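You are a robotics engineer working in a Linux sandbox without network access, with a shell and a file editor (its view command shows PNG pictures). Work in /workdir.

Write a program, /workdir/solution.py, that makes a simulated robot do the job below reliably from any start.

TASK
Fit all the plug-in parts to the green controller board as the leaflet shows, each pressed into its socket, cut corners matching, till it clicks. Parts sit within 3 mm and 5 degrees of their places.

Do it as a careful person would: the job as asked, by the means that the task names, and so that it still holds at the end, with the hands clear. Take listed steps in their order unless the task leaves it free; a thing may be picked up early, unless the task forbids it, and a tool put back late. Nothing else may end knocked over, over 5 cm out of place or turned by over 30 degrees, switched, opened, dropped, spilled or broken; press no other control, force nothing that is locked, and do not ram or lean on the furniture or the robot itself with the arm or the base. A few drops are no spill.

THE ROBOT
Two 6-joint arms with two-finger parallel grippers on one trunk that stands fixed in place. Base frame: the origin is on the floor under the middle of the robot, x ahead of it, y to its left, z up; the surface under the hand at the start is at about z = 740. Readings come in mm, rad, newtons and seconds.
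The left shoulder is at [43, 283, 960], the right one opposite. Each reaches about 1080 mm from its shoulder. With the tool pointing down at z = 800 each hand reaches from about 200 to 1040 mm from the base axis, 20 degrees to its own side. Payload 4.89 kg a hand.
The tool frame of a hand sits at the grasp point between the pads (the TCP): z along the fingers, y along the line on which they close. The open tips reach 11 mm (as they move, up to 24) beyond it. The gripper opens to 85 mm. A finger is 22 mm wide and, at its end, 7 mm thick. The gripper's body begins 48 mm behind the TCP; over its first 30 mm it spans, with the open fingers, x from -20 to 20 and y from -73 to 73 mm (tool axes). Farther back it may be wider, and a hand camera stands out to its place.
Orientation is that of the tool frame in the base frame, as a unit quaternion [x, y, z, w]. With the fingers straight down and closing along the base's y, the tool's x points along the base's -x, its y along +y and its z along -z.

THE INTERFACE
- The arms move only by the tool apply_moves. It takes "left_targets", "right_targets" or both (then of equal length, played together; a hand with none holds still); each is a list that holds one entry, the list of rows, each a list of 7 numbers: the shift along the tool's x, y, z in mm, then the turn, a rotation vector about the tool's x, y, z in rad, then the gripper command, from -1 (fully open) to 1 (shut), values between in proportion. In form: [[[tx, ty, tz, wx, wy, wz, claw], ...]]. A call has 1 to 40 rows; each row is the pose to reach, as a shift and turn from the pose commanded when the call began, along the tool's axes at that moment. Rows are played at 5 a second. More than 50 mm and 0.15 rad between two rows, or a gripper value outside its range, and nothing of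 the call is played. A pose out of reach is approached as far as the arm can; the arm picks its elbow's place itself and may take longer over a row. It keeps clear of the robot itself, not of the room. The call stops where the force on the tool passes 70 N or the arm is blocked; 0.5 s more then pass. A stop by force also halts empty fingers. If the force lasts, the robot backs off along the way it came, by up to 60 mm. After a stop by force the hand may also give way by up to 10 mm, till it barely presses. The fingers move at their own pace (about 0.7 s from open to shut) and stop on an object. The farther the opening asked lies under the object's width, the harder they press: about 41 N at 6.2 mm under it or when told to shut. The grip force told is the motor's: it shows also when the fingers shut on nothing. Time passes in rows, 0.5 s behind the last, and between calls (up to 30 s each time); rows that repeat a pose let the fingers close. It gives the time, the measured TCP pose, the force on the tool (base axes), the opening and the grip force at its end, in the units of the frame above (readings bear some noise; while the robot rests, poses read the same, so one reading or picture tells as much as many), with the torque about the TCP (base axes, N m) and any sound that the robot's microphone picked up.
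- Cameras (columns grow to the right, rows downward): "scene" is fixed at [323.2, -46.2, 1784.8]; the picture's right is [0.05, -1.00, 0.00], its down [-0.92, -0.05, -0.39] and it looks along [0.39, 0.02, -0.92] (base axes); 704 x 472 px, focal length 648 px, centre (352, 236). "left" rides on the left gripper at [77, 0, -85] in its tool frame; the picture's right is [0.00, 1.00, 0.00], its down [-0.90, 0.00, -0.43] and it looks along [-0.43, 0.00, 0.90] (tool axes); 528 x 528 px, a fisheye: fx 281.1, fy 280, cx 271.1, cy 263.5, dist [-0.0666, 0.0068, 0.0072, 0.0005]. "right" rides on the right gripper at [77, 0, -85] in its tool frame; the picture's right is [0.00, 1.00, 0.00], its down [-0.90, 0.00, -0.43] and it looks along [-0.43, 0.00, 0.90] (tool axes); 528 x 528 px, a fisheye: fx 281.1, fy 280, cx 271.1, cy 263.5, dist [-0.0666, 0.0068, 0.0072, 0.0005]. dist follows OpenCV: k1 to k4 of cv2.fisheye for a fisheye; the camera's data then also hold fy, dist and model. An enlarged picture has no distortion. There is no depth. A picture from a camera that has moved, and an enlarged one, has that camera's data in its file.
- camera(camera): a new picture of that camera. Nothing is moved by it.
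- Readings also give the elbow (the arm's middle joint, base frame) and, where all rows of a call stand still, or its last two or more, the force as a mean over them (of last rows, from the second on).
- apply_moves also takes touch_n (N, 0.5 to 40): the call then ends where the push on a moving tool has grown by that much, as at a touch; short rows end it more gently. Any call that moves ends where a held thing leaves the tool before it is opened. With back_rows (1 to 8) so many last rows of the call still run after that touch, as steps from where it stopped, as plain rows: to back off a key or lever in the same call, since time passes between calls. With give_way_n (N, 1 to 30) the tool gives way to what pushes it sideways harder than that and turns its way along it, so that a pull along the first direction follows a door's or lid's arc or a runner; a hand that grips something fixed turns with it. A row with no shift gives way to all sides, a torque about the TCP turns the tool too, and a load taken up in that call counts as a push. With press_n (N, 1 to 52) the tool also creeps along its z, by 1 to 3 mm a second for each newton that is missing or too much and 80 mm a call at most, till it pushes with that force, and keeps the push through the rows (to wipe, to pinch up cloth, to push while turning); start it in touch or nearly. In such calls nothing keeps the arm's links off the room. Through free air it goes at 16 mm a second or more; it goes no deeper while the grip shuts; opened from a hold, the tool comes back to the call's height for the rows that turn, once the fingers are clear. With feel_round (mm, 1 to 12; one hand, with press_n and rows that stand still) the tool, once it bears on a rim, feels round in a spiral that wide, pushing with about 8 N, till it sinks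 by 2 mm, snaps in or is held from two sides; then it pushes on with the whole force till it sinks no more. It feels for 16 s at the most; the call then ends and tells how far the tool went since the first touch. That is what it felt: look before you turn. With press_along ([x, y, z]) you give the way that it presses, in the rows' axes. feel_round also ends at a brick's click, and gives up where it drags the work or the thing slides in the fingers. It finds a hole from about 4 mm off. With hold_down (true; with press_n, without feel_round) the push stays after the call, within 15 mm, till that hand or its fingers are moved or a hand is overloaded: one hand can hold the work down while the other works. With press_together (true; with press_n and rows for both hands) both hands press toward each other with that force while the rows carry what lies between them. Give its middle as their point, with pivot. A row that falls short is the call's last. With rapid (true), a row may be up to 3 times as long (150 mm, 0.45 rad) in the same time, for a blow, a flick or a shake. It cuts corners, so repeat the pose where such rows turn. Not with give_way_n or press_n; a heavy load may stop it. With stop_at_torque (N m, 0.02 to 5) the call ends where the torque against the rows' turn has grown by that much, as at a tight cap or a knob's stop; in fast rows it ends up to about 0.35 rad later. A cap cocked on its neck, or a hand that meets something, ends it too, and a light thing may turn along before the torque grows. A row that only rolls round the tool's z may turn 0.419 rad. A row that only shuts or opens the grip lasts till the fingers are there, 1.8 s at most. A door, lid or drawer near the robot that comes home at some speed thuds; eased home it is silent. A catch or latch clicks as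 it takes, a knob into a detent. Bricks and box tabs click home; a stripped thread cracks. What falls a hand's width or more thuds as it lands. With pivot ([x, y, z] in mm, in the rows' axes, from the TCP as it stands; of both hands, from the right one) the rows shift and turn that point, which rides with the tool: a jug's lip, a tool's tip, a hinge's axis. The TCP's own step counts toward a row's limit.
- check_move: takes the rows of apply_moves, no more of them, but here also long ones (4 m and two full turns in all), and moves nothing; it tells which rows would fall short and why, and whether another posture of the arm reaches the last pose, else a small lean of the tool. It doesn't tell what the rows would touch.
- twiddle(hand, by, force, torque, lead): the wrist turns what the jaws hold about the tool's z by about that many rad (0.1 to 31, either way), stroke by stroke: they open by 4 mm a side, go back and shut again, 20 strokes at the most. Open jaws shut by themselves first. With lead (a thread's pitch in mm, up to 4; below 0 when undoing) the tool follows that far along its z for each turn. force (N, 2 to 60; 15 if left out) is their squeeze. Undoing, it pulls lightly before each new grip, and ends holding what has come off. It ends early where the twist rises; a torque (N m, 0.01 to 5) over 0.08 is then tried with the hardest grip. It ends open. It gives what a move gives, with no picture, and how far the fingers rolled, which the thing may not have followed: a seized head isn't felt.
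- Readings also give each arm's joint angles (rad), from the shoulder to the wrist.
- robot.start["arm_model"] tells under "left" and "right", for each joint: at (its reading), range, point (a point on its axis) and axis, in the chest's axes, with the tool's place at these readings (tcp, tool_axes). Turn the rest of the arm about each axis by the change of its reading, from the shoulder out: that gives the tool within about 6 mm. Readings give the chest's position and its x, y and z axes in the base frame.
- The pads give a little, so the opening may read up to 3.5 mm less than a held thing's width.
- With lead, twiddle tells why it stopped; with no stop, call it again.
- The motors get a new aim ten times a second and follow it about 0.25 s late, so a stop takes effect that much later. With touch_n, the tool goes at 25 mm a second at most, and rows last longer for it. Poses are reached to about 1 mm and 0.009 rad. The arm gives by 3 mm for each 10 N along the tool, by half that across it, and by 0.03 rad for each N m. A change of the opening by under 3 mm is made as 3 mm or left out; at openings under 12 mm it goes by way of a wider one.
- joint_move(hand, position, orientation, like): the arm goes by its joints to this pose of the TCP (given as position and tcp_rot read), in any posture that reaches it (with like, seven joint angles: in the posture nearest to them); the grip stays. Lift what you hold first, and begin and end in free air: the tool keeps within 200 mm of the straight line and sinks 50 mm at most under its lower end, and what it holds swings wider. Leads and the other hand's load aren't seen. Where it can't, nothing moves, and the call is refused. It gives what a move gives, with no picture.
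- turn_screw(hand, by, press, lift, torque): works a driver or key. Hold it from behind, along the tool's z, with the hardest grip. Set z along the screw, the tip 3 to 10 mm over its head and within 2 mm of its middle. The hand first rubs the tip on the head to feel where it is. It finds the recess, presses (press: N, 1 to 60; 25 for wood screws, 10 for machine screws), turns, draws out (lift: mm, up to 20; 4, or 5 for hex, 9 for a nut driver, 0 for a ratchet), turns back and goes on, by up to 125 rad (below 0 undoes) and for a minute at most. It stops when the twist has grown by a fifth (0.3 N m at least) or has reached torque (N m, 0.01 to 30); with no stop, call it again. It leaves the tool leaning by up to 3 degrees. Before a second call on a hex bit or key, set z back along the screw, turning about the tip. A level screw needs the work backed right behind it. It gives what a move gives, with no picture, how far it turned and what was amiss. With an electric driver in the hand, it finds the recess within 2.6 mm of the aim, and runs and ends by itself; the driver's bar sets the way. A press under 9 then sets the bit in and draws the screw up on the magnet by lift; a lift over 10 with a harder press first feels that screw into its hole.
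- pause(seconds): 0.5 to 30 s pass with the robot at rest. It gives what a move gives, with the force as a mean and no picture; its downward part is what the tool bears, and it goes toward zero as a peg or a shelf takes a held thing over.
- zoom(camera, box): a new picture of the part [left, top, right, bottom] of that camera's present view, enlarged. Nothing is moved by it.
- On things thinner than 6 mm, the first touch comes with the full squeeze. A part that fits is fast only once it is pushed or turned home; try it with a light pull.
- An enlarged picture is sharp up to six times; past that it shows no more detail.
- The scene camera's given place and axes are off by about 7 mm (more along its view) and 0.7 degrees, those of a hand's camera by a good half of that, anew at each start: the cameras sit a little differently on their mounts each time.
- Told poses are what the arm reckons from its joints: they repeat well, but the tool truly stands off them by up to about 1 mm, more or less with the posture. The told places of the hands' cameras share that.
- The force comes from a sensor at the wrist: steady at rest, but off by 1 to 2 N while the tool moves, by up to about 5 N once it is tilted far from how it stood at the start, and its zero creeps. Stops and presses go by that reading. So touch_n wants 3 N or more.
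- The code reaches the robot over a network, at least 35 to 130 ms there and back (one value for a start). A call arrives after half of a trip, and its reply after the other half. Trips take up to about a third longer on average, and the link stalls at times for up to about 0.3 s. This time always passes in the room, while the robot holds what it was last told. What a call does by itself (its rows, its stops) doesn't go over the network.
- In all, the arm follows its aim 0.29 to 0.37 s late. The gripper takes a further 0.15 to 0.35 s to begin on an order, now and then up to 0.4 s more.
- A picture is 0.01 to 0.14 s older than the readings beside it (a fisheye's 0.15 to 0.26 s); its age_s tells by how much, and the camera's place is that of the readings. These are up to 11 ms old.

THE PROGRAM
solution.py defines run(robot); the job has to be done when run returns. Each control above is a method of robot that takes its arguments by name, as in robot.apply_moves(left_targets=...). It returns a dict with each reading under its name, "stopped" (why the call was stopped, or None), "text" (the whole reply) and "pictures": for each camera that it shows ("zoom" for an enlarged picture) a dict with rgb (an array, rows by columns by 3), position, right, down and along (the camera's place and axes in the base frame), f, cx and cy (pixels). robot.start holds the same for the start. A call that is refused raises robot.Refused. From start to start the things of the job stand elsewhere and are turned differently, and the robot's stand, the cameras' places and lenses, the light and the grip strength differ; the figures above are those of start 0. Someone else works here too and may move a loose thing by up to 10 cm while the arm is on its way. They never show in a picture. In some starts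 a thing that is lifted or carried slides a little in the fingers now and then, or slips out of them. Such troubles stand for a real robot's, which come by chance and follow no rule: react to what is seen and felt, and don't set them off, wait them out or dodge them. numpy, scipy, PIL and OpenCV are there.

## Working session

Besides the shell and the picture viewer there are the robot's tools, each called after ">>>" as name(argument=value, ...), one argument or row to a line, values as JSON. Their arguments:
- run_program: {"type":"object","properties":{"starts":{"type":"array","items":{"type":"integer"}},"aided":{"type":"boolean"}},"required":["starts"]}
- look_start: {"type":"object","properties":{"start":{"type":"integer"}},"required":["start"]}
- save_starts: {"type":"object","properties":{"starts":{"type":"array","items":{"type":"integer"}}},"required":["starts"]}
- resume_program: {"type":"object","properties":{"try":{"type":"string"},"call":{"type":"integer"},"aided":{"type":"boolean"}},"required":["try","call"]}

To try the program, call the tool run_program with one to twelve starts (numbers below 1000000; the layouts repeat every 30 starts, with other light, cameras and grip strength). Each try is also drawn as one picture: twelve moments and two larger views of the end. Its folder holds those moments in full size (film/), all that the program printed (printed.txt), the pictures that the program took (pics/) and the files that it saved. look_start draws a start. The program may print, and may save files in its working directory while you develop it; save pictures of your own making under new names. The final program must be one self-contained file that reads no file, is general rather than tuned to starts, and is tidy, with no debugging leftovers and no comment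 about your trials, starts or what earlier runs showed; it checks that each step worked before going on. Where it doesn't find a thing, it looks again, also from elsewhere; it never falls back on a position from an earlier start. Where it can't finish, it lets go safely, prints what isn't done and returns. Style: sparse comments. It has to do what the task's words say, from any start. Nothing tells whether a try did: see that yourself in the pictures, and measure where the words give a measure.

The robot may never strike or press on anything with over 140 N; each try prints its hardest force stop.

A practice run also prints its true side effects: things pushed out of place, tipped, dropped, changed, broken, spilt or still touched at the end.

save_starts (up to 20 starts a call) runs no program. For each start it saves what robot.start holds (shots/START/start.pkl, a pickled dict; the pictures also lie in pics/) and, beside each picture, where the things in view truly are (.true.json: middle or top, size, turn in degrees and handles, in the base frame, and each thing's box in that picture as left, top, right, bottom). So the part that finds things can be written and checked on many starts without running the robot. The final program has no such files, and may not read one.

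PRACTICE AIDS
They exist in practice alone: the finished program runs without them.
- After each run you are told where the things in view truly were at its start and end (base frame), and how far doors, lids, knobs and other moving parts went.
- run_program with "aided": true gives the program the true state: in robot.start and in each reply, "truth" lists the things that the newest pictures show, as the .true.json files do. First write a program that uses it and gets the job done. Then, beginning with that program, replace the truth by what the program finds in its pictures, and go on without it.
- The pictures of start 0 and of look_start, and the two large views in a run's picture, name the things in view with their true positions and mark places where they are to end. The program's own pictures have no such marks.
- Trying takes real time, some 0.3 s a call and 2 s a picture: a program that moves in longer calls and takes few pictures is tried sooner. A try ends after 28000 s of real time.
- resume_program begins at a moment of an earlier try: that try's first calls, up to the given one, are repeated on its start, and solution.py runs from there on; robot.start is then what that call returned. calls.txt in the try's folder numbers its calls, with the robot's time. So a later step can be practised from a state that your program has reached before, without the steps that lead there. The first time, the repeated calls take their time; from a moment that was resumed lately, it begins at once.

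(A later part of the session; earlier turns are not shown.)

```bash
cd /workdir && wc -l src/*.py dev/*.py && cat src/a_geometry.py src/b_models.py
```

```text
   162 src/a_geometry.py
    80 src/b_models.py
    98 src/c_view.py
   229 src/d_pose.py
   168 src/e_arm.py
    79 src/f_board.py
   201 src/g_scene.py
   263 src/h_plan.py
   444 src/i_job.py
    54 dev/ba.py
    26 dev/base0.py
    46 dev/base1.py
     3 dev/build.py
    37 dev/cols.py
    34 dev/core.py
     5 dev/dat.py
    40 dev/fitboard.py
    40 dev/fitparts.py
    25 dev/kin.py
    53 dev/lib.py
    14 dev/mont.py
    15 dev/sum.py
    16 dev/t1.py
    17 dev/t10.py
    21 dev/t11.py
    15 dev/t2.py
    15 dev/t3.py
    15 dev/t4.py
    14 dev/t5.py
    20 dev/t6.py
    10 dev/t7.py
    14 dev/t8.py
    19 dev/t9.py
    21 dev/tri.py
    80 dev/x_debug.py
    27 dev/x_exp.py
    38 dev/x_survey.py
  2458 total
from copy import copy
from functools import cache
from itertools import islice

import cv2
import numpy as np
from numpy.lib.stride_tricks import sliding_window_view
from scipy import ndimage, sparse
from scipy.spatial import ConvexHull
from scipy.spatial.transform import Rotation

EX, EY, EZ = np.eye(3)
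rad = np.radians


def rot(vector):
    return cv2.Rodrigues(np.array(vector, float))[0]


def rotvec(R):
    return Rotation.from_matrix(R).as_rotvec()


def unit(v):
    return v / np.maximum(np.linalg.norm(v, axis=-1, keepdims=True), 1e-9)


def angle(a, b):
    return np.arccos(np.clip(np.dot(a, b), -1, 1))


def swing(a, b):
    """The least rotation that takes direction a to direction b."""
    return rot(unit(np.cross(a, b)) * angle(a, b))


class Pose:
    def __init__(self, R, p):
        self.R, self.p = np.array(R, float), np.array(p, float)

    def __call__(self, points):
        return points @ self.R.T + self.p

    def __mul__(self, other):
        return Pose(self.R @ other.R, self(other.p))

    def inv(self):
        return Pose(self.R.T, -self.p @ self.R)

    def moved(self, shift):
        return Pose(self.R, self.p + shift)


def outline(w, d, cut=0.0):
    """A rectangle; its two corners on the +y side are cut off."""
    x, y = w / 2, d / 2
    back = [(x, y - cut), (x - cut, y), (cut - x, y), (-x, y - cut)] if cut else [(x, y), (-x, y)]
    return np.array([(-x, -y), (x, -y)] + back)


def circle(r, n=20):
    a = np.arange(n) * 2 * np.pi / n
    return r * np.c_[np.cos(a), np.sin(a)]


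def stack(*layers, at=(0, 0)):
    return np.vstack([np.c_[ring + at, np.full(len(ring), float(z))] for ring, z in layers])


def box(w, d, z0, z1, at=(0, 0)):
    return stack((outline(w, d), z0), (outline(w, d), z1), at=at)


def cylinder(r, z0, z1, at=(0, 0)):
    return stack((circle(r), z0), (circle(r), z1), at=at)


def dome(r, z0, z1):
    cap = [(circle(r * np.cos(a)), z1 - r + r * np.sin(a)) for a in rad([0, 20, 40, 60, 80])]
    return stack((circle(r), z0), *cap)


def plug(w, d, cut, height=7.0, lead=1.0):
    full = outline(w, d, cut)
    return stack((outline(w - 2 * lead, d - 2 * lead, cut and cut - 0.6 * lead), 0), (full, lead), (full, height))


def along_ring(ring, z, step):
    """Points and tangents along a closed polygon, clear of its corners."""
    points, tangents = [], []
    for a, b in zip(ring, np.roll(ring, -1, 0)):
        n = max(1, round(np.linalg.norm(b - a) / step))
        points.append(a + np.outer((np.arange(n) + 0.5) / n, b - a))
        tangents.append(np.tile(unit(b - a), (n, 1)))
    points, tangents = np.vstack(points), np.vstack(tangents)
    return np.c_[points, np.full(len(points), float(z))], np.c_[tangents, np.zeros(len(points))]


def hidden(points, eye, hulls):
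    """Which points have one of the convex hulls between them and the eye."""
    ray = unit(eye - points)
    covered = np.zeros(len(points), bool)
    for planes in hulls:
        rate = ray @ planes[:, :3].T
        t = -(points @ planes[:, :3].T + planes[:, 3]) / np.where(np.abs(rate) < 1e-9, 1e-9, rate)
        enter = np.where(rate <= -1e-9, t, 0).max(1).clip(0)
        covered |= np.where(rate > -1e-9, t, np.inf).min(1) > enter + 0.15
    return covered


def planes_of(vertices):
    return np.unique(ConvexHull(vertices).equations.round(5), axis=0)


class Shape:
    """Convex solids, each (material, vertices), sampled along their edges and over their faces."""

    def __init__(self, solids, marks=(), step=1.2):
        self.solids = list(solids)
        self.hulls = [planes_of(v) for _, v in solids]
        self.corners = np.vstack([v for _, v in solids])
        self.size = np.ptp(self.corners, axis=0)
        edges, faces = [], []
        for k, (material, vertices) in enumerate([*solids, *marks]):
            hull = ConvexHull(vertices)
            normals = hull.equations[:, :3]
            for i, (simplex, neighbours) in enumerate(zip(hull.simplices, hull.neighbors)):
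                for corner, j in enumerate(neighbours):
                    if j > i and normals[i] @ normals[j] < 0.9999:
                        a, b = vertices[np.delete(simplex, corner)]
                        length = np.linalg.norm(b - a)
                        n = max(1, round(length / step))
                        edges += [[*(a + (b - a) * (m + 0.5) / n), *unit(b - a), *normals[i], *normals[j], length / n, k]
                                  for m in range(n)]
                if k < len(solids):
                    a, b, c = vertices[simplex]
                    n = int(np.linalg.norm(np.cross(b - a, c - a)) / 2 + (i * 0.618) % 1)
                    uv = np.outer(np.arange(n) + i, [0.7549, 0.5698]) % 1
                    uv = np.where(uv.sum(1, keepdims=True) > 1, 1 - uv, uv)
                    faces += [[*p, *normals[i], k] for p in a + uv @ [b - a, c - a]]
        edges, faces = np.array(edges), np.array(faces)
        self.point, self.tangent, self.side_a, self.side_b = np.split(edges[:, :12], 4, 1)
        self.length, self.owner = edges[:, 12], edges[:, 13].astype(int)
        self.crease = (self.side_a * self.side_b).sum(1) < 0.85
        self.skin, self.skin_normal, self.skin_owner = faces[:, :3], faces[:, 3:6], faces[:, 6].astype(int)

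    def edges_seen(self, eye, screens=()):
        """Indices of the edge samples seen from the eye, and which of them lie on a solid's outline."""
        ray = eye - self.point
        a, b = (ray * self.side_a).sum(1) > 0, (ray * self.side_b).sum(1) > 0
        index = np.flatnonzero((a ^ b) | (a & b & self.crease))
        index = index[~hidden(self.point[index], eye, [*self.hulls, *screens])]
        return index, (a ^ b)[index]

    def skin_seen(self, eye, screens=()):
        """Indices of the face samples seen from the eye, and how squarely they face it."""
        facing = (unit(eye - self.skin) * self.skin_normal).sum(1)
        index = np.flatnonzero(facing > 0.1)
        index = index[~hidden(self.skin[index], eye, [*self.hulls, *screens])]
        return index, facing[index]


class Kind(Shape):
    """A plug-in part. Its frame: origin in the middle, z up when fitted, cut corners toward +y."""

    def __init__(self, name, foot, cut, solids, marks):
        drop = EZ * max(v[:, 2].max() for _, v in solids) / 2
        super().__init__([(m, v - drop) for m, v in solids], [('mark', v - drop) for v in marks])
        self.name, self.keyed = name, cut > 0
        self.rim = outline(foot[0] + 5.2, foot[1] + 5.2, cut and cut + 1.55)
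        self.material = np.array([MATERIALS.index(m) for m, _ in solids])
        self.colour = solids[-1][0]
        self.foot = -drop
        self.shoulder = self.solids[-1][1][:, 2].min()
        self.rests = self.resting_normals()
        self.radius = np.linalg.norm(self.corners, axis=1).max()

    def resting_normals(self):
        """For each side of the part, its up direction when it lies on that side."""
        planes = planes_of(self.corners)
        rests = []
        for down in (-EY, EY, -EX, EX, -EZ, EZ):
            reach = planes[:, :3] @ down
            rests.append(-planes[np.argmin(np.where(reach > 0.01, -planes[:, 3] / np.maximum(reach, 0.01), np.inf)), :3])
        return rests


def block(name, colour, size, foot, cut, marks=()):
    solids = [(colour, plug(*foot, cut)), (colour, box(*size[:2], PLUG, size[2]))]
    return Kind(name, foot, cut, solids, marks)


def terminal(name, colour, ways):
    width = 7.6 * ways
    screws = [cylinder(2.7, 23.9, 24.2, at=(7.6 * (i + 0.5) - width / 2, 0)) for i in range(ways)]
    return block(name, colour, (width, 14.8, 24), (width - 4.5, 10.5), 3, screws)


def module(name, colour, pcb, foot, cut, body, marks=()):
    solids = [('cream', plug(*foot, cut)), ('cream', box(foot[0] + 4.5, foot[1] + 4.3, PLUG, 11)),
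              ('pcb', box(*pcb, 11, 12.5)), (colour, body)]
    return Kind(name, foot, cut, solids, marks)


def lamp(colour):
    return module(colour + ' lamp', colour, (17, 16), (10.5, 8.5), 2.6, dome(7.3, 12.5, 31.5))


# For each material: the two ends of its range of log(R/G), log(B/G), a tolerance, and limits of its log brightness.
TINTS = {
    'table': ((-0.27, 0.17), (-0.35, 0.21), 0.08, 3.5, 6), 'grey': ((0, 0), (-0.04, 0.03), 0.09, 4.3, 6),
    'white': ((0.02, -0.02), (-0.03, 0.02), 0.09, 4.7, 6), 'black': ((0, 0), (-0.05, 0.03), 0.12, 0, 4.9),
    'cream': ((0, -0.04), (-0.04, -0.14), 0.11, 4.3, 6), 'pcb': ((-0.22, -0.1), (-0.85, -0.5), 0.17, 0, 5.3),
    'green': ((-0.32, -0.24), (-1.3, -0.85), 0.2, 3.8, 6), 'red': ((0.45, -0.03), (1.5, -0.1), 0.2, 0, 6),
    'orange': ((0.3, -0.3), (0.72, -0.9), 0.17, 0, 6), 'yellow': ((0.1, -0.5), (0.22, -2), 0.17, 0, 6),
    'blue': ((-0.22, 0.38), (-0.55, 0.7), 0.15, 0, 6)}
MATERIALS = list(TINTS)
PLUG = 7.0
KINDS = {k.name: k for k in [
    block('timer', 'grey', (39.8, 14.6, 32.6), (35.4, 10.5), 3, [cylinder(4, 32.5, 33.6, at=(12.3, 0))]),
    module('buzzer', 'black', (25, 24), (14.5, 10.5), 3, cylinder(11.5, 12.5, 25.7),
           [box(4.2, 0.9, 25.6, 25.8, at=(7, 0)), box(0.9, 4.2, 25.6, 25.8, at=(7, 0))]),
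    module('relay', 'blue', (25, 19), (18.5, 8.5), 2.6, box(18.8, 15.4, 12.5, 27.9)),
    block('orange fuse', 'orange', (25.9, 11.6, 24), (21.4, 7.4), 0),
    block('red fuse', 'red', (25.9, 11.6, 24), (21.4, 7.4), 0),
    lamp('red'), lamp('yellow'), lamp('green'),
    block('coding block', 'white', (14.9, 12.6, 24.9), (10.5, 8.5), 0),
    terminal('orange terminal', 'orange', 2), terminal('grey terminal', 'grey', 4), terminal('green terminal', 'green', 3)]}

# The leaflet's steps in order: socket label, part, and the socket's place on the board
# (x to the right, y toward the cut corners, z = 0 at the sockets' rims).
PLAN = [
    ('BZ1', 'buzzer', 96, 48), ('TIMER', 'timer', -88, 48),
    ('K1', 'relay', -30, 48), ('K2', 'relay', 9, 48), ('K3', 'relay', 48, 48),
    ('F2', 'red fuse', -64, 0), ('F1', 'orange fuse', -102, 0),
    ('GREEN 1', 'green lamp', 28, 0), ('GREEN 2', 'green lamp', 55, 0),
    ('YELLOW 1', 'yellow lamp', 1, 0), ('YELLOW 2', 'yellow lamp', 109, 0),
    ('RED 1', 'red lamp', -26, 0), ('RED 2', 'red lamp', 82, 0),
    ('CALL KEYS', 'grey terminal', 6, -48), ('12 V IN', 'orange terminal', -34, -48), ('CODE', 'coding block', -106, -48),
    ('OUT A', 'green terminal', 54, -48), ('OUT B', 'green terminal', 98, -48)]
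```

```bash
cd /workdir && cat src/c_view.py src/d_pose.py
```

```text
def chroma(log):
    """Redness, blueness and brightness of logarithmic RGB values."""
    return np.stack([log[..., 0] - log[..., 1], log[..., 2] - log[..., 1], log.mean(-1)], -1)


def likeness(colours, material):
    """From 0 to 1: how well colours, as chroma gives them, suit a material."""
    a, b, tolerance, darkest, lightest = TINTS[material]
    along, offset = np.subtract(b, a), colours[..., :2] - a
    offset -= (offset @ along / (along @ along)).clip(0, 1)[..., None] * along
    light = colours[..., 2]
    inside = (np.minimum(light - darkest, lightest - light) / 0.3 + 0.5).clip(0, 1)
    return (np.exp(-((offset ** 2).sum(-1) / tolerance ** 2) ** 2) * inside).astype('f')


class View:
    """An enlarged picture, with the place that it was taken from and the fingers that hide part of it."""

    def __init__(self, picture, camera, screens=()):
        U, _, V = np.linalg.svd(np.array([picture['right'], picture['down'], picture['along']]).T)
        self.told = Pose(U @ V, picture['position'])
        self.f, self.centre = picture['f'], np.array([picture['cx'], picture['cy']])
        self.camera, self.screens = camera, screens
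        self.log = cv2.GaussianBlur(np.log(picture['rgb'].astype('f') + 20), (0, 0), 0.8)

    @property
    def pose(self):
        return self.told * self.camera.mount

    @property
    def eye(self):
        return self.told(self.camera.mount.p)

    def project(self, points):
        q = self.pose.inv()(points)
        return self.centre + self.f * q[..., :2] / np.maximum(q[..., 2:], 1)

    def frames(self, points, border=3):
        pixels = self.project(points)
        return ((pixels > border) & (pixels < np.array(self.log.shape[1::-1]) - 1 - border)).all(-1)

    def shows(self, points, border=3):
        return self.frames(points, border) & ~hidden(points, self.eye, self.screens)

    def pixel_size(self, point):
        return np.linalg.norm(point - self.eye) / self.f

    def sample(self, points, image=None):
        """The picture's values at a two-dimensional array of points."""
        return cv2.remap(self.log if image is None else image, self.project(points).astype('f'), None,
                         cv2.INTER_LINEAR, borderMode=cv2.BORDER_REPLICATE)

    def patch(self, points, step):
        """Like sample, for points on a grid that may be coarser than the pixels."""
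        blur = 0.4 * step / self.pixel_size(points.mean((0, 1)))
        return self.sample(points, cv2.GaussianBlur(self.log, (0, 0), blur) if blur > 0.6 else None)

    def colours(self, points, step):
        return chroma(self.patch(points, step)) - [*self.camera.cast, 0]

    def find_edges(self, points, tangents, reach, sign=0):
        """For each point: the direction across its edge, and the offset and contrast of the nearest real edge."""
        across = unit(np.cross(tangents, self.eye - points))
        pixel = self.pixel_size(points.mean(0))
        step = max(0.7 * pixel, reach / 12, 0.12)
        n = int(np.ceil(reach / step)) + 2
        t = np.arange(-n, n + 1) * step
        line = points[:, None] + across[:, None] * t[:, None]
        values = sum(self.sample(line + tangents[:, None] * k * max(0.35, pixel)) for k in (-1, 0, 1)) / 3
        change = values[:, 2:] - values[:, :-2]
        slope = (sign * change.sum(2)).clip(0) if sign else np.linalg.norm(change, axis=2)
        before, here, after, t = slope[:, :-2], slope[:, 1:-1], slope[:, 2:], t[2:-2]
        peak = (here >= before) & (here >= after)
        best = np.arange(len(points)), (peak * np.sqrt(here) * np.exp(-(t / max(reach, step)) ** 2)).argmax(1)
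        a, b, c = before[best], here[best], after[best]
        return across, t[best[1]] + step * ((a - c) / (2 * (a - 2 * b + c) - 1e-9)).clip(-0.5, 0.5), b * peak[best]


def robust_step(J, r, weight, scale, prior, pull):
    """Solves J x = r, discounting misfits beyond scale, with x drawn toward pull by the weights prior."""
    x, w = np.zeros(J.shape[1]), weight / 2
    for _ in range(6):
        x = np.linalg.solve(J.T @ (J * w[:, None]) + np.diag(prior), J.T @ (w * r) + prior * pull)
        w = weight / (1 + ((J @ x - r) / scale) ** 2)
    return x


def plane_grid(frame, half_x, half_y, step=1.0):
    """Points of a frame's xy plane: rows run along its x, columns along its y."""
    x, y = np.meshgrid(np.arange(-half_x, half_x + step / 2, step), np.arange(-half_y, half_y + step / 2, step),
                       indexing='ij')
    return frame(np.stack([x, y, 0 * x], -1))


def level(position, yaw=0.0):
    return Pose(rot(EZ * yaw), position)


def sphere(n):
    k = np.arange(n) + 0.5
    z, a = 1 - 2 * k / n, k * np.pi * (3 - 5 ** 0.5)
    return np.c_[np.sqrt(1 - z * z) * np.cos(a), np.sqrt(1 - z * z) * np.sin(a), z]


def rotations(ups, turns):
    """Rotations that raise each of the directions ups, at so many turns about the vertical."""
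    raised = [swing(up, EZ) if up[2] > -0.999 else rot(EX * np.pi) for up in ups]
    return np.array([rot(EZ * 2 * np.pi * k / turns) @ R for R in raised for k in range(turns)])


SIGHT_LINES = sphere(240)
ANY_ROTATION = rotations([up for up in sphere(200) if up[1] >= 0], 30)
HALF_TURN = Pose(rot(EZ * np.pi), np.zeros(3))
EDGE_WORTH, SAMPLES, CELL = 3.0, 72, 1.5


def edge_weights(shape, index, on_outline, ray):
    return shape.length[index] * np.linalg.norm(np.cross(shape.tangent[index], ray), axis=1) * np.where(on_outline, 1, 0.6)


def even_choice(weights):
    total = np.cumsum(weights)
    return np.searchsorted(total, (np.arange(SAMPLES) + 0.5) * total[-1] / SAMPLES), np.full(SAMPLES, total[-1] / SAMPLES)


@cache
def sights(kind):
    """From every side: indices of seen edge samples, of seen face samples, and what each is worth."""
    found = []
    for ray in SIGHT_LINES:
        edges, on_outline = kind.edges_seen(ray * 250)
        skin, facing = kind.skin_seen(ray * 250)
        i, length = even_choice(edge_weights(kind, edges, on_outline, ray))
        j, area = even_choice(facing)
        found.append((edges[i], skin[j], np.r_[length * EDGE_WORTH, area]))
    return [np.array(column) for column in zip(*found)]


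class Sighting:
    """What a view shows round a point, resampled on a plane that faces the camera."""
    HALF, STEP = 48.0, CELL / 2

    def __init__(self, view, centre):
        self.view, self.distance = view, np.linalg.norm(view.eye - centre)
        self.frame = Pose(swing(EZ, unit(view.eye - centre)), centre)
        grid = plane_grid(self.frame, self.HALF, self.HALF, self.STEP)
        self.shown = view.shows(grid.reshape(-1, 3)).reshape(grid.shape[:2])
        self.colours = view.colours(grid, self.STEP)
        bins = tuple(np.moveaxis(((self.colours + [1.5, 2, -3]) / [0.05, 0.05, 0.08]).astype(int).clip(0, 59), 2, 0))
        around = view.frames(grid) & (np.linalg.norm(grid - centre, axis=2) > 27)
        counts = np.zeros((60, 60, 60), 'f')
        np.add.at(counts, tuple(b[around] for b in bins), 1 / max(around.sum(), 500))
        common = (ndimage.uniform_filter(counts, 3)[bins] * 27 / 0.08).clip(0, 1)
        self.background = np.maximum(common, likeness(self.colours, 'table'))
        self.vote = cache(self.vote)
        self.edges = cache(self.edges)

    def flatten(self, local):
        return local[..., :2] * (self.distance / (self.distance - local[..., 2:]))

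    def vote(self, material):
        return (likeness(self.colours, MATERIALS[material]) - self.background - 0.2) * self.shown

    def edges(self):
        """Edge strength for eight directions."""
        a, b, light = np.moveaxis(self.colours, 2, 0)
        image = np.dstack([a * 0.8, b * 0.8, light * 1.7]).astype('f')
        gx, gy = cv2.Sobel(image, -1, 0, 1) / 4, cv2.Sobel(image, -1, 1, 0) / 4
        total = np.linalg.norm(np.dstack([gx, gy]), axis=2) + 1e-6
        maps = []
        for turn in np.arange(8) * np.pi / 8:
            share = np.linalg.norm(gy * np.cos(turn) - gx * np.sin(turn), axis=2) / total
            maps.append(((share ** 8 * total / (total + 0.12) - 0.2) * self.shown).astype('f'))
        return maps

    def rough_scores(self, kind, turns, centres):
        """Scores of a kind at each rotation, for each of that rotation's centres."""
        local = self.frame.R.T @ turns
        edges, skin, worth = (table[(local[:, 2] @ SIGHT_LINES.T).argmax(1)] for table in sights(kind))
        points = np.concatenate([kind.point[edges], kind.skin[skin]], 1) @ local.transpose(0, 2, 1)
        tangents = kind.tangent[edges] @ local.transpose(0, 2, 1)
        materials, slot = np.unique(kind.material, return_inverse=True)
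        channel = np.c_[np.round(np.arctan2(tangents[..., 1], tangents[..., 0]) * 8 / np.pi).astype(int) % 8,
                        8 + slot[kind.skin_owner[skin]]]
        half, play = int(kind.radius / CELL) + 1, 13
        cell = np.round(self.flatten(points) / CELL).astype(int).clip(-half, half) + half
        size, margin = 2 * half + 1, round(self.HALF / CELL) - half - play
        maps = np.array([cv2.GaussianBlur(m.astype('f'), (0, 0), 1.0)[::2, ::2] for m in [*self.edges(), *map(self.vote, materials)]])
        windows = sliding_window_view(maps[:, margin:len(maps[0]) - margin, margin:len(maps[0]) - margin], (2 * play + 1,) * 2, (1, 2))
        column = (channel * size + cell[..., 0]) * size + cell[..., 1]
        templates = sparse.csr_matrix((worth.ravel().astype('f'), column.ravel(), np.arange(len(turns) + 1) * 2 * SAMPLES),
                                      (len(turns), len(maps) * size * size))
        scores = templates @ windows.reshape(templates.shape[1], -1)
        shift = np.round(self.flatten(self.frame.inv()(centres)) / CELL).astype(int).clip(-play, play) + play
        return np.take_along_axis(scores, shift[..., 0] * (2 * play + 1) + shift[..., 1], 1)

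    def assess(self, kind, pose):
        """Edge length that is matched and that is in sight; likewise the colour votes and their area."""
        eye = pose.inv()(self.view.eye)
        points, tangents, weights = edges_in(self.view, kind, pose)
        if len(points) < 10:
            return np.zeros(4)
        _, offset, contrast = self.view.find_edges(points, tangents, 1.0)
        tolerance = 0.3 + 0.35 * self.view.pixel_size(pose.p)
        matched = weights @ (contrast / (contrast + 0.03) * np.exp(-(offset / tolerance) ** 2))
        index, facing = kind.skin_seen(eye)
        cell = np.round((self.flatten((self.frame.inv() * pose)(kind.skin[index])) + self.HALF) / self.STEP).astype(int)
        i, j = cell.clip(0, len(self.shown) - 1).T
        material = kind.material[kind.skin_owner[index]]
        votes = sum((self.vote(m)[i, j] * facing)[material == m].sum() for m in set(material))
        return np.array([matched, weights.sum(), votes, facing @ self.shown[i, j]])


def edges_in(view, shape, pose):
    eye = pose.inv()(view.eye)
    index, on_outline = shape.edges_seen(eye)
    points = pose(shape.point[index])
    shown = view.shows(points)
    return points[shown], shape.tangent[index[shown]] @ pose.R.T, edge_weights(shape, index, on_outline, unit(eye))[shown]


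def refine(shape, pose, views, slack, axes=np.eye(3), reaches=(2.5, 1.6, 1.0, 0.7)):
    """Moves a pose onto the edges in the views; slack says how far it may go along and about the axes."""
    start, shifts = pose, np.zeros((len(views), 3))
    prior = np.r_[slack, [0.4 if len(views) > 1 else 0.01] * shifts.size] ** -2.0
    for reach in reaches:
        blocks = [np.zeros((0, len(prior) + 2))]
        for k, view in enumerate(views):
            points, tangents, weights = edges_in(view, shape, pose.moved(shifts[k]))
            if len(points) > 10:
                across, offset, contrast = view.find_edges(points, tangents, reach)
                J = np.zeros((len(points), len(prior)))
                J[:, :3], J[:, 3:6], J[:, 6 + 3 * k:9 + 3 * k] = across @ axes, np.cross(points - pose.p, across) @ axes, across
                trust = weights * contrast / (contrast + 0.08) / (0.35 + 0.5 * view.pixel_size(pose.p)) ** 2
                blocks.append(np.c_[J, offset, trust])
        A = np.vstack(blocks)
        pull = np.r_[(start.p - pose.p) @ axes, rotvec(start.R @ pose.R.T) @ axes, -shifts.ravel()]
        x = robust_step(A[:, :-2], A[:, -2], A[:, -1], reach / 3, prior, pull)
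        pose, shifts = Pose(rot(axes @ x[3:6]) @ pose.R, pose.p + axes @ x[:3]), shifts + x[6:].reshape(-1, 3)
    return pose, shifts


class Fit:
    """A kind of part at the pose, near a first guess, that suits the sightings best."""

    def __init__(self, kind, guess, sightings, slack, **options):
        self.kind = kind
        self.pose, shifts = refine(kind, guess, [s.view for s in sightings], slack, **options)
        matched, length, votes, area = np.mean([s.assess(kind, self.pose.moved(d)) for s, d in zip(sightings, shifts)], 0)
        self.score = EDGE_WORTH * (matched - 0.35 * length) + votes - 12 * np.mean(shifts ** 2)
        self.edge_share, self.colour_share = matched / max(length, 20), votes / max(area, 50)
        self.quality = self.edge_share + self.colour_share / 2


def guesses(kind, sightings, floors, resting, keep):
    """The likeliest poses round the sightings' centre, the part's lowest point at one of the heights floors."""
    turns = rotations(np.array(kind.rests)[[0, 2, 4, 5]], 36) if resting else ANY_ROTATION
    grid = plane_grid(level(sightings[0].frame.p * [1, 1, 0]), 12, 12, CELL if resting else 2).reshape(-1, 3)
    grid = np.vstack([grid + EZ * z for z in floors])
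    centres = (grid - EZ * (turns[:, 2] @ kind.corners.T).min(1)[:, None, None]).astype('f')
    scores = sum(s.rough_scores(kind, turns, centres) for s in sightings) / len(sightings)
    best, found = scores.max(1), []
    for _ in range(keep):
        k = best.argmax()
        found.append((best[k], Pose(turns[k], centres[k, scores[k].argmax()])))
        for same in (turns[k], turns[k] @ HALF_TURN.R):
            best[(turns * same).sum((1, 2)) > 1 + 2 * np.cos(rad(25))] = -np.inf
    return found


def sightings_of(views, centre, most=3):
    """The sharpest of the views that show a place, from well separate points."""
    chosen = []
    for view in sorted(views, key=lambda v: v.pixel_size(centre)):
        if (view.shows(centre[None], 18 / view.pixel_size(centre))[0] and len(chosen) < most
                and all(np.linalg.norm(view.eye - other.eye) > 25 for other in chosen)):
            chosen.append(view)
    return [Sighting(view, centre) for view in chosen]


def best_fit(kind, sightings, floors, thorough):
    """The best pose of a kind, lying on a side or, where the ground is uneven or thorough is asked, tilted."""
    flat = len(floors) == 1
    rough = guesses(kind, sightings, floors, True, 3)
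    fits = [Fit(kind, pose, sightings, (9, 9, 0.3 if flat else 4, 0.02, 0.02, 0.5))
            for score, pose in rough if score > 0.6 * rough[0][0] or pose is rough[0][1]]
    best = max(fits, key=lambda f: f.score)
    if (thorough and best.quality < 0.95) or (not flat and best.quality > 0.4):
        tilted = [Fit(kind, pose, sightings, (9, 9, 4, 0.3, 0.3, 0.3)) for _, pose in guesses(kind, sightings, floors, False, 4)]
        best = max([best] + [f for f in tilted if f.score > best.score + 15], key=lambda f: f.score)
    best.pose = best.pose.moved(EZ * max(floors[0] - best.pose(kind.corners)[:, 2].min(), 0))
    return best


def key_side(fit, sightings, expected):
    """Of a fit's pose and that pose turned round, the one whose cut corners show, or else the expected one."""
    turned = fit.pose * HALF_TURN
    margin = 6 * np.sign((expected.R * (fit.pose.R - turned.R)).sum())
    if fit.kind.keyed:
        a, b = (Fit(fit.kind, pose, sightings, (3, 3, 3, 0.1, 0.1, 0.1), reaches=(1.6, 1, 0.7)) for pose in (fit.pose, turned))
        margin += a.score - b.score
    return fit.pose if margin >= 0 else turned


def fit_in_hand(kind, tool, held, view):
    """A part's pose between the fingers, where it can slide and swivel; held itself unless it has plainly moved."""
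    closing = tool.R[:, 1]
    down = unit(closing * closing[2] - EZ)
    axes = np.c_[np.cross(closing, down), closing, down]
    pads = tool(EZ * 17)
    expected, sightings = tool * held, [Sighting(view, tool(held.p))]

    def tried(aside, slide, turn):
        R = rot(closing * rad(turn))
        guess = Pose(R @ expected.R, pads + R @ (expected.p - pads) + axes @ [aside, 0, slide])
        return Fit(kind, guess, sightings, (0.3, 0.25, 1, 0.005, 0.03, 0.005), axes=axes)

    crosswise = unit(np.cross(closing, view.eye - expected.p))
    unmoved = max((Fit(kind, expected.moved(crosswise * k), sightings, (0.03, 0.25, 0.03, 0.002, 0.002, 0.002),
                       axes=tool.R, reaches=(1, 0.7)) for k in (-0.8, -0.4, 0, 0.4, 0.8)), key=lambda f: f.score)
    if unmoved.edge_share > 0.62:
        return held
    moved = max((tried(aside, slide, turn) for aside in (0, -3, 3) for slide in (0, -3, 3, 6, 10)
                 for turn in (0, -8, 8, -18, 18, -30, 30, -45, 45)), key=lambda f: f.score)
    return tool.inv() * moved.pose if moved.edge_share > unmoved.edge_share + 0.2 else held
```

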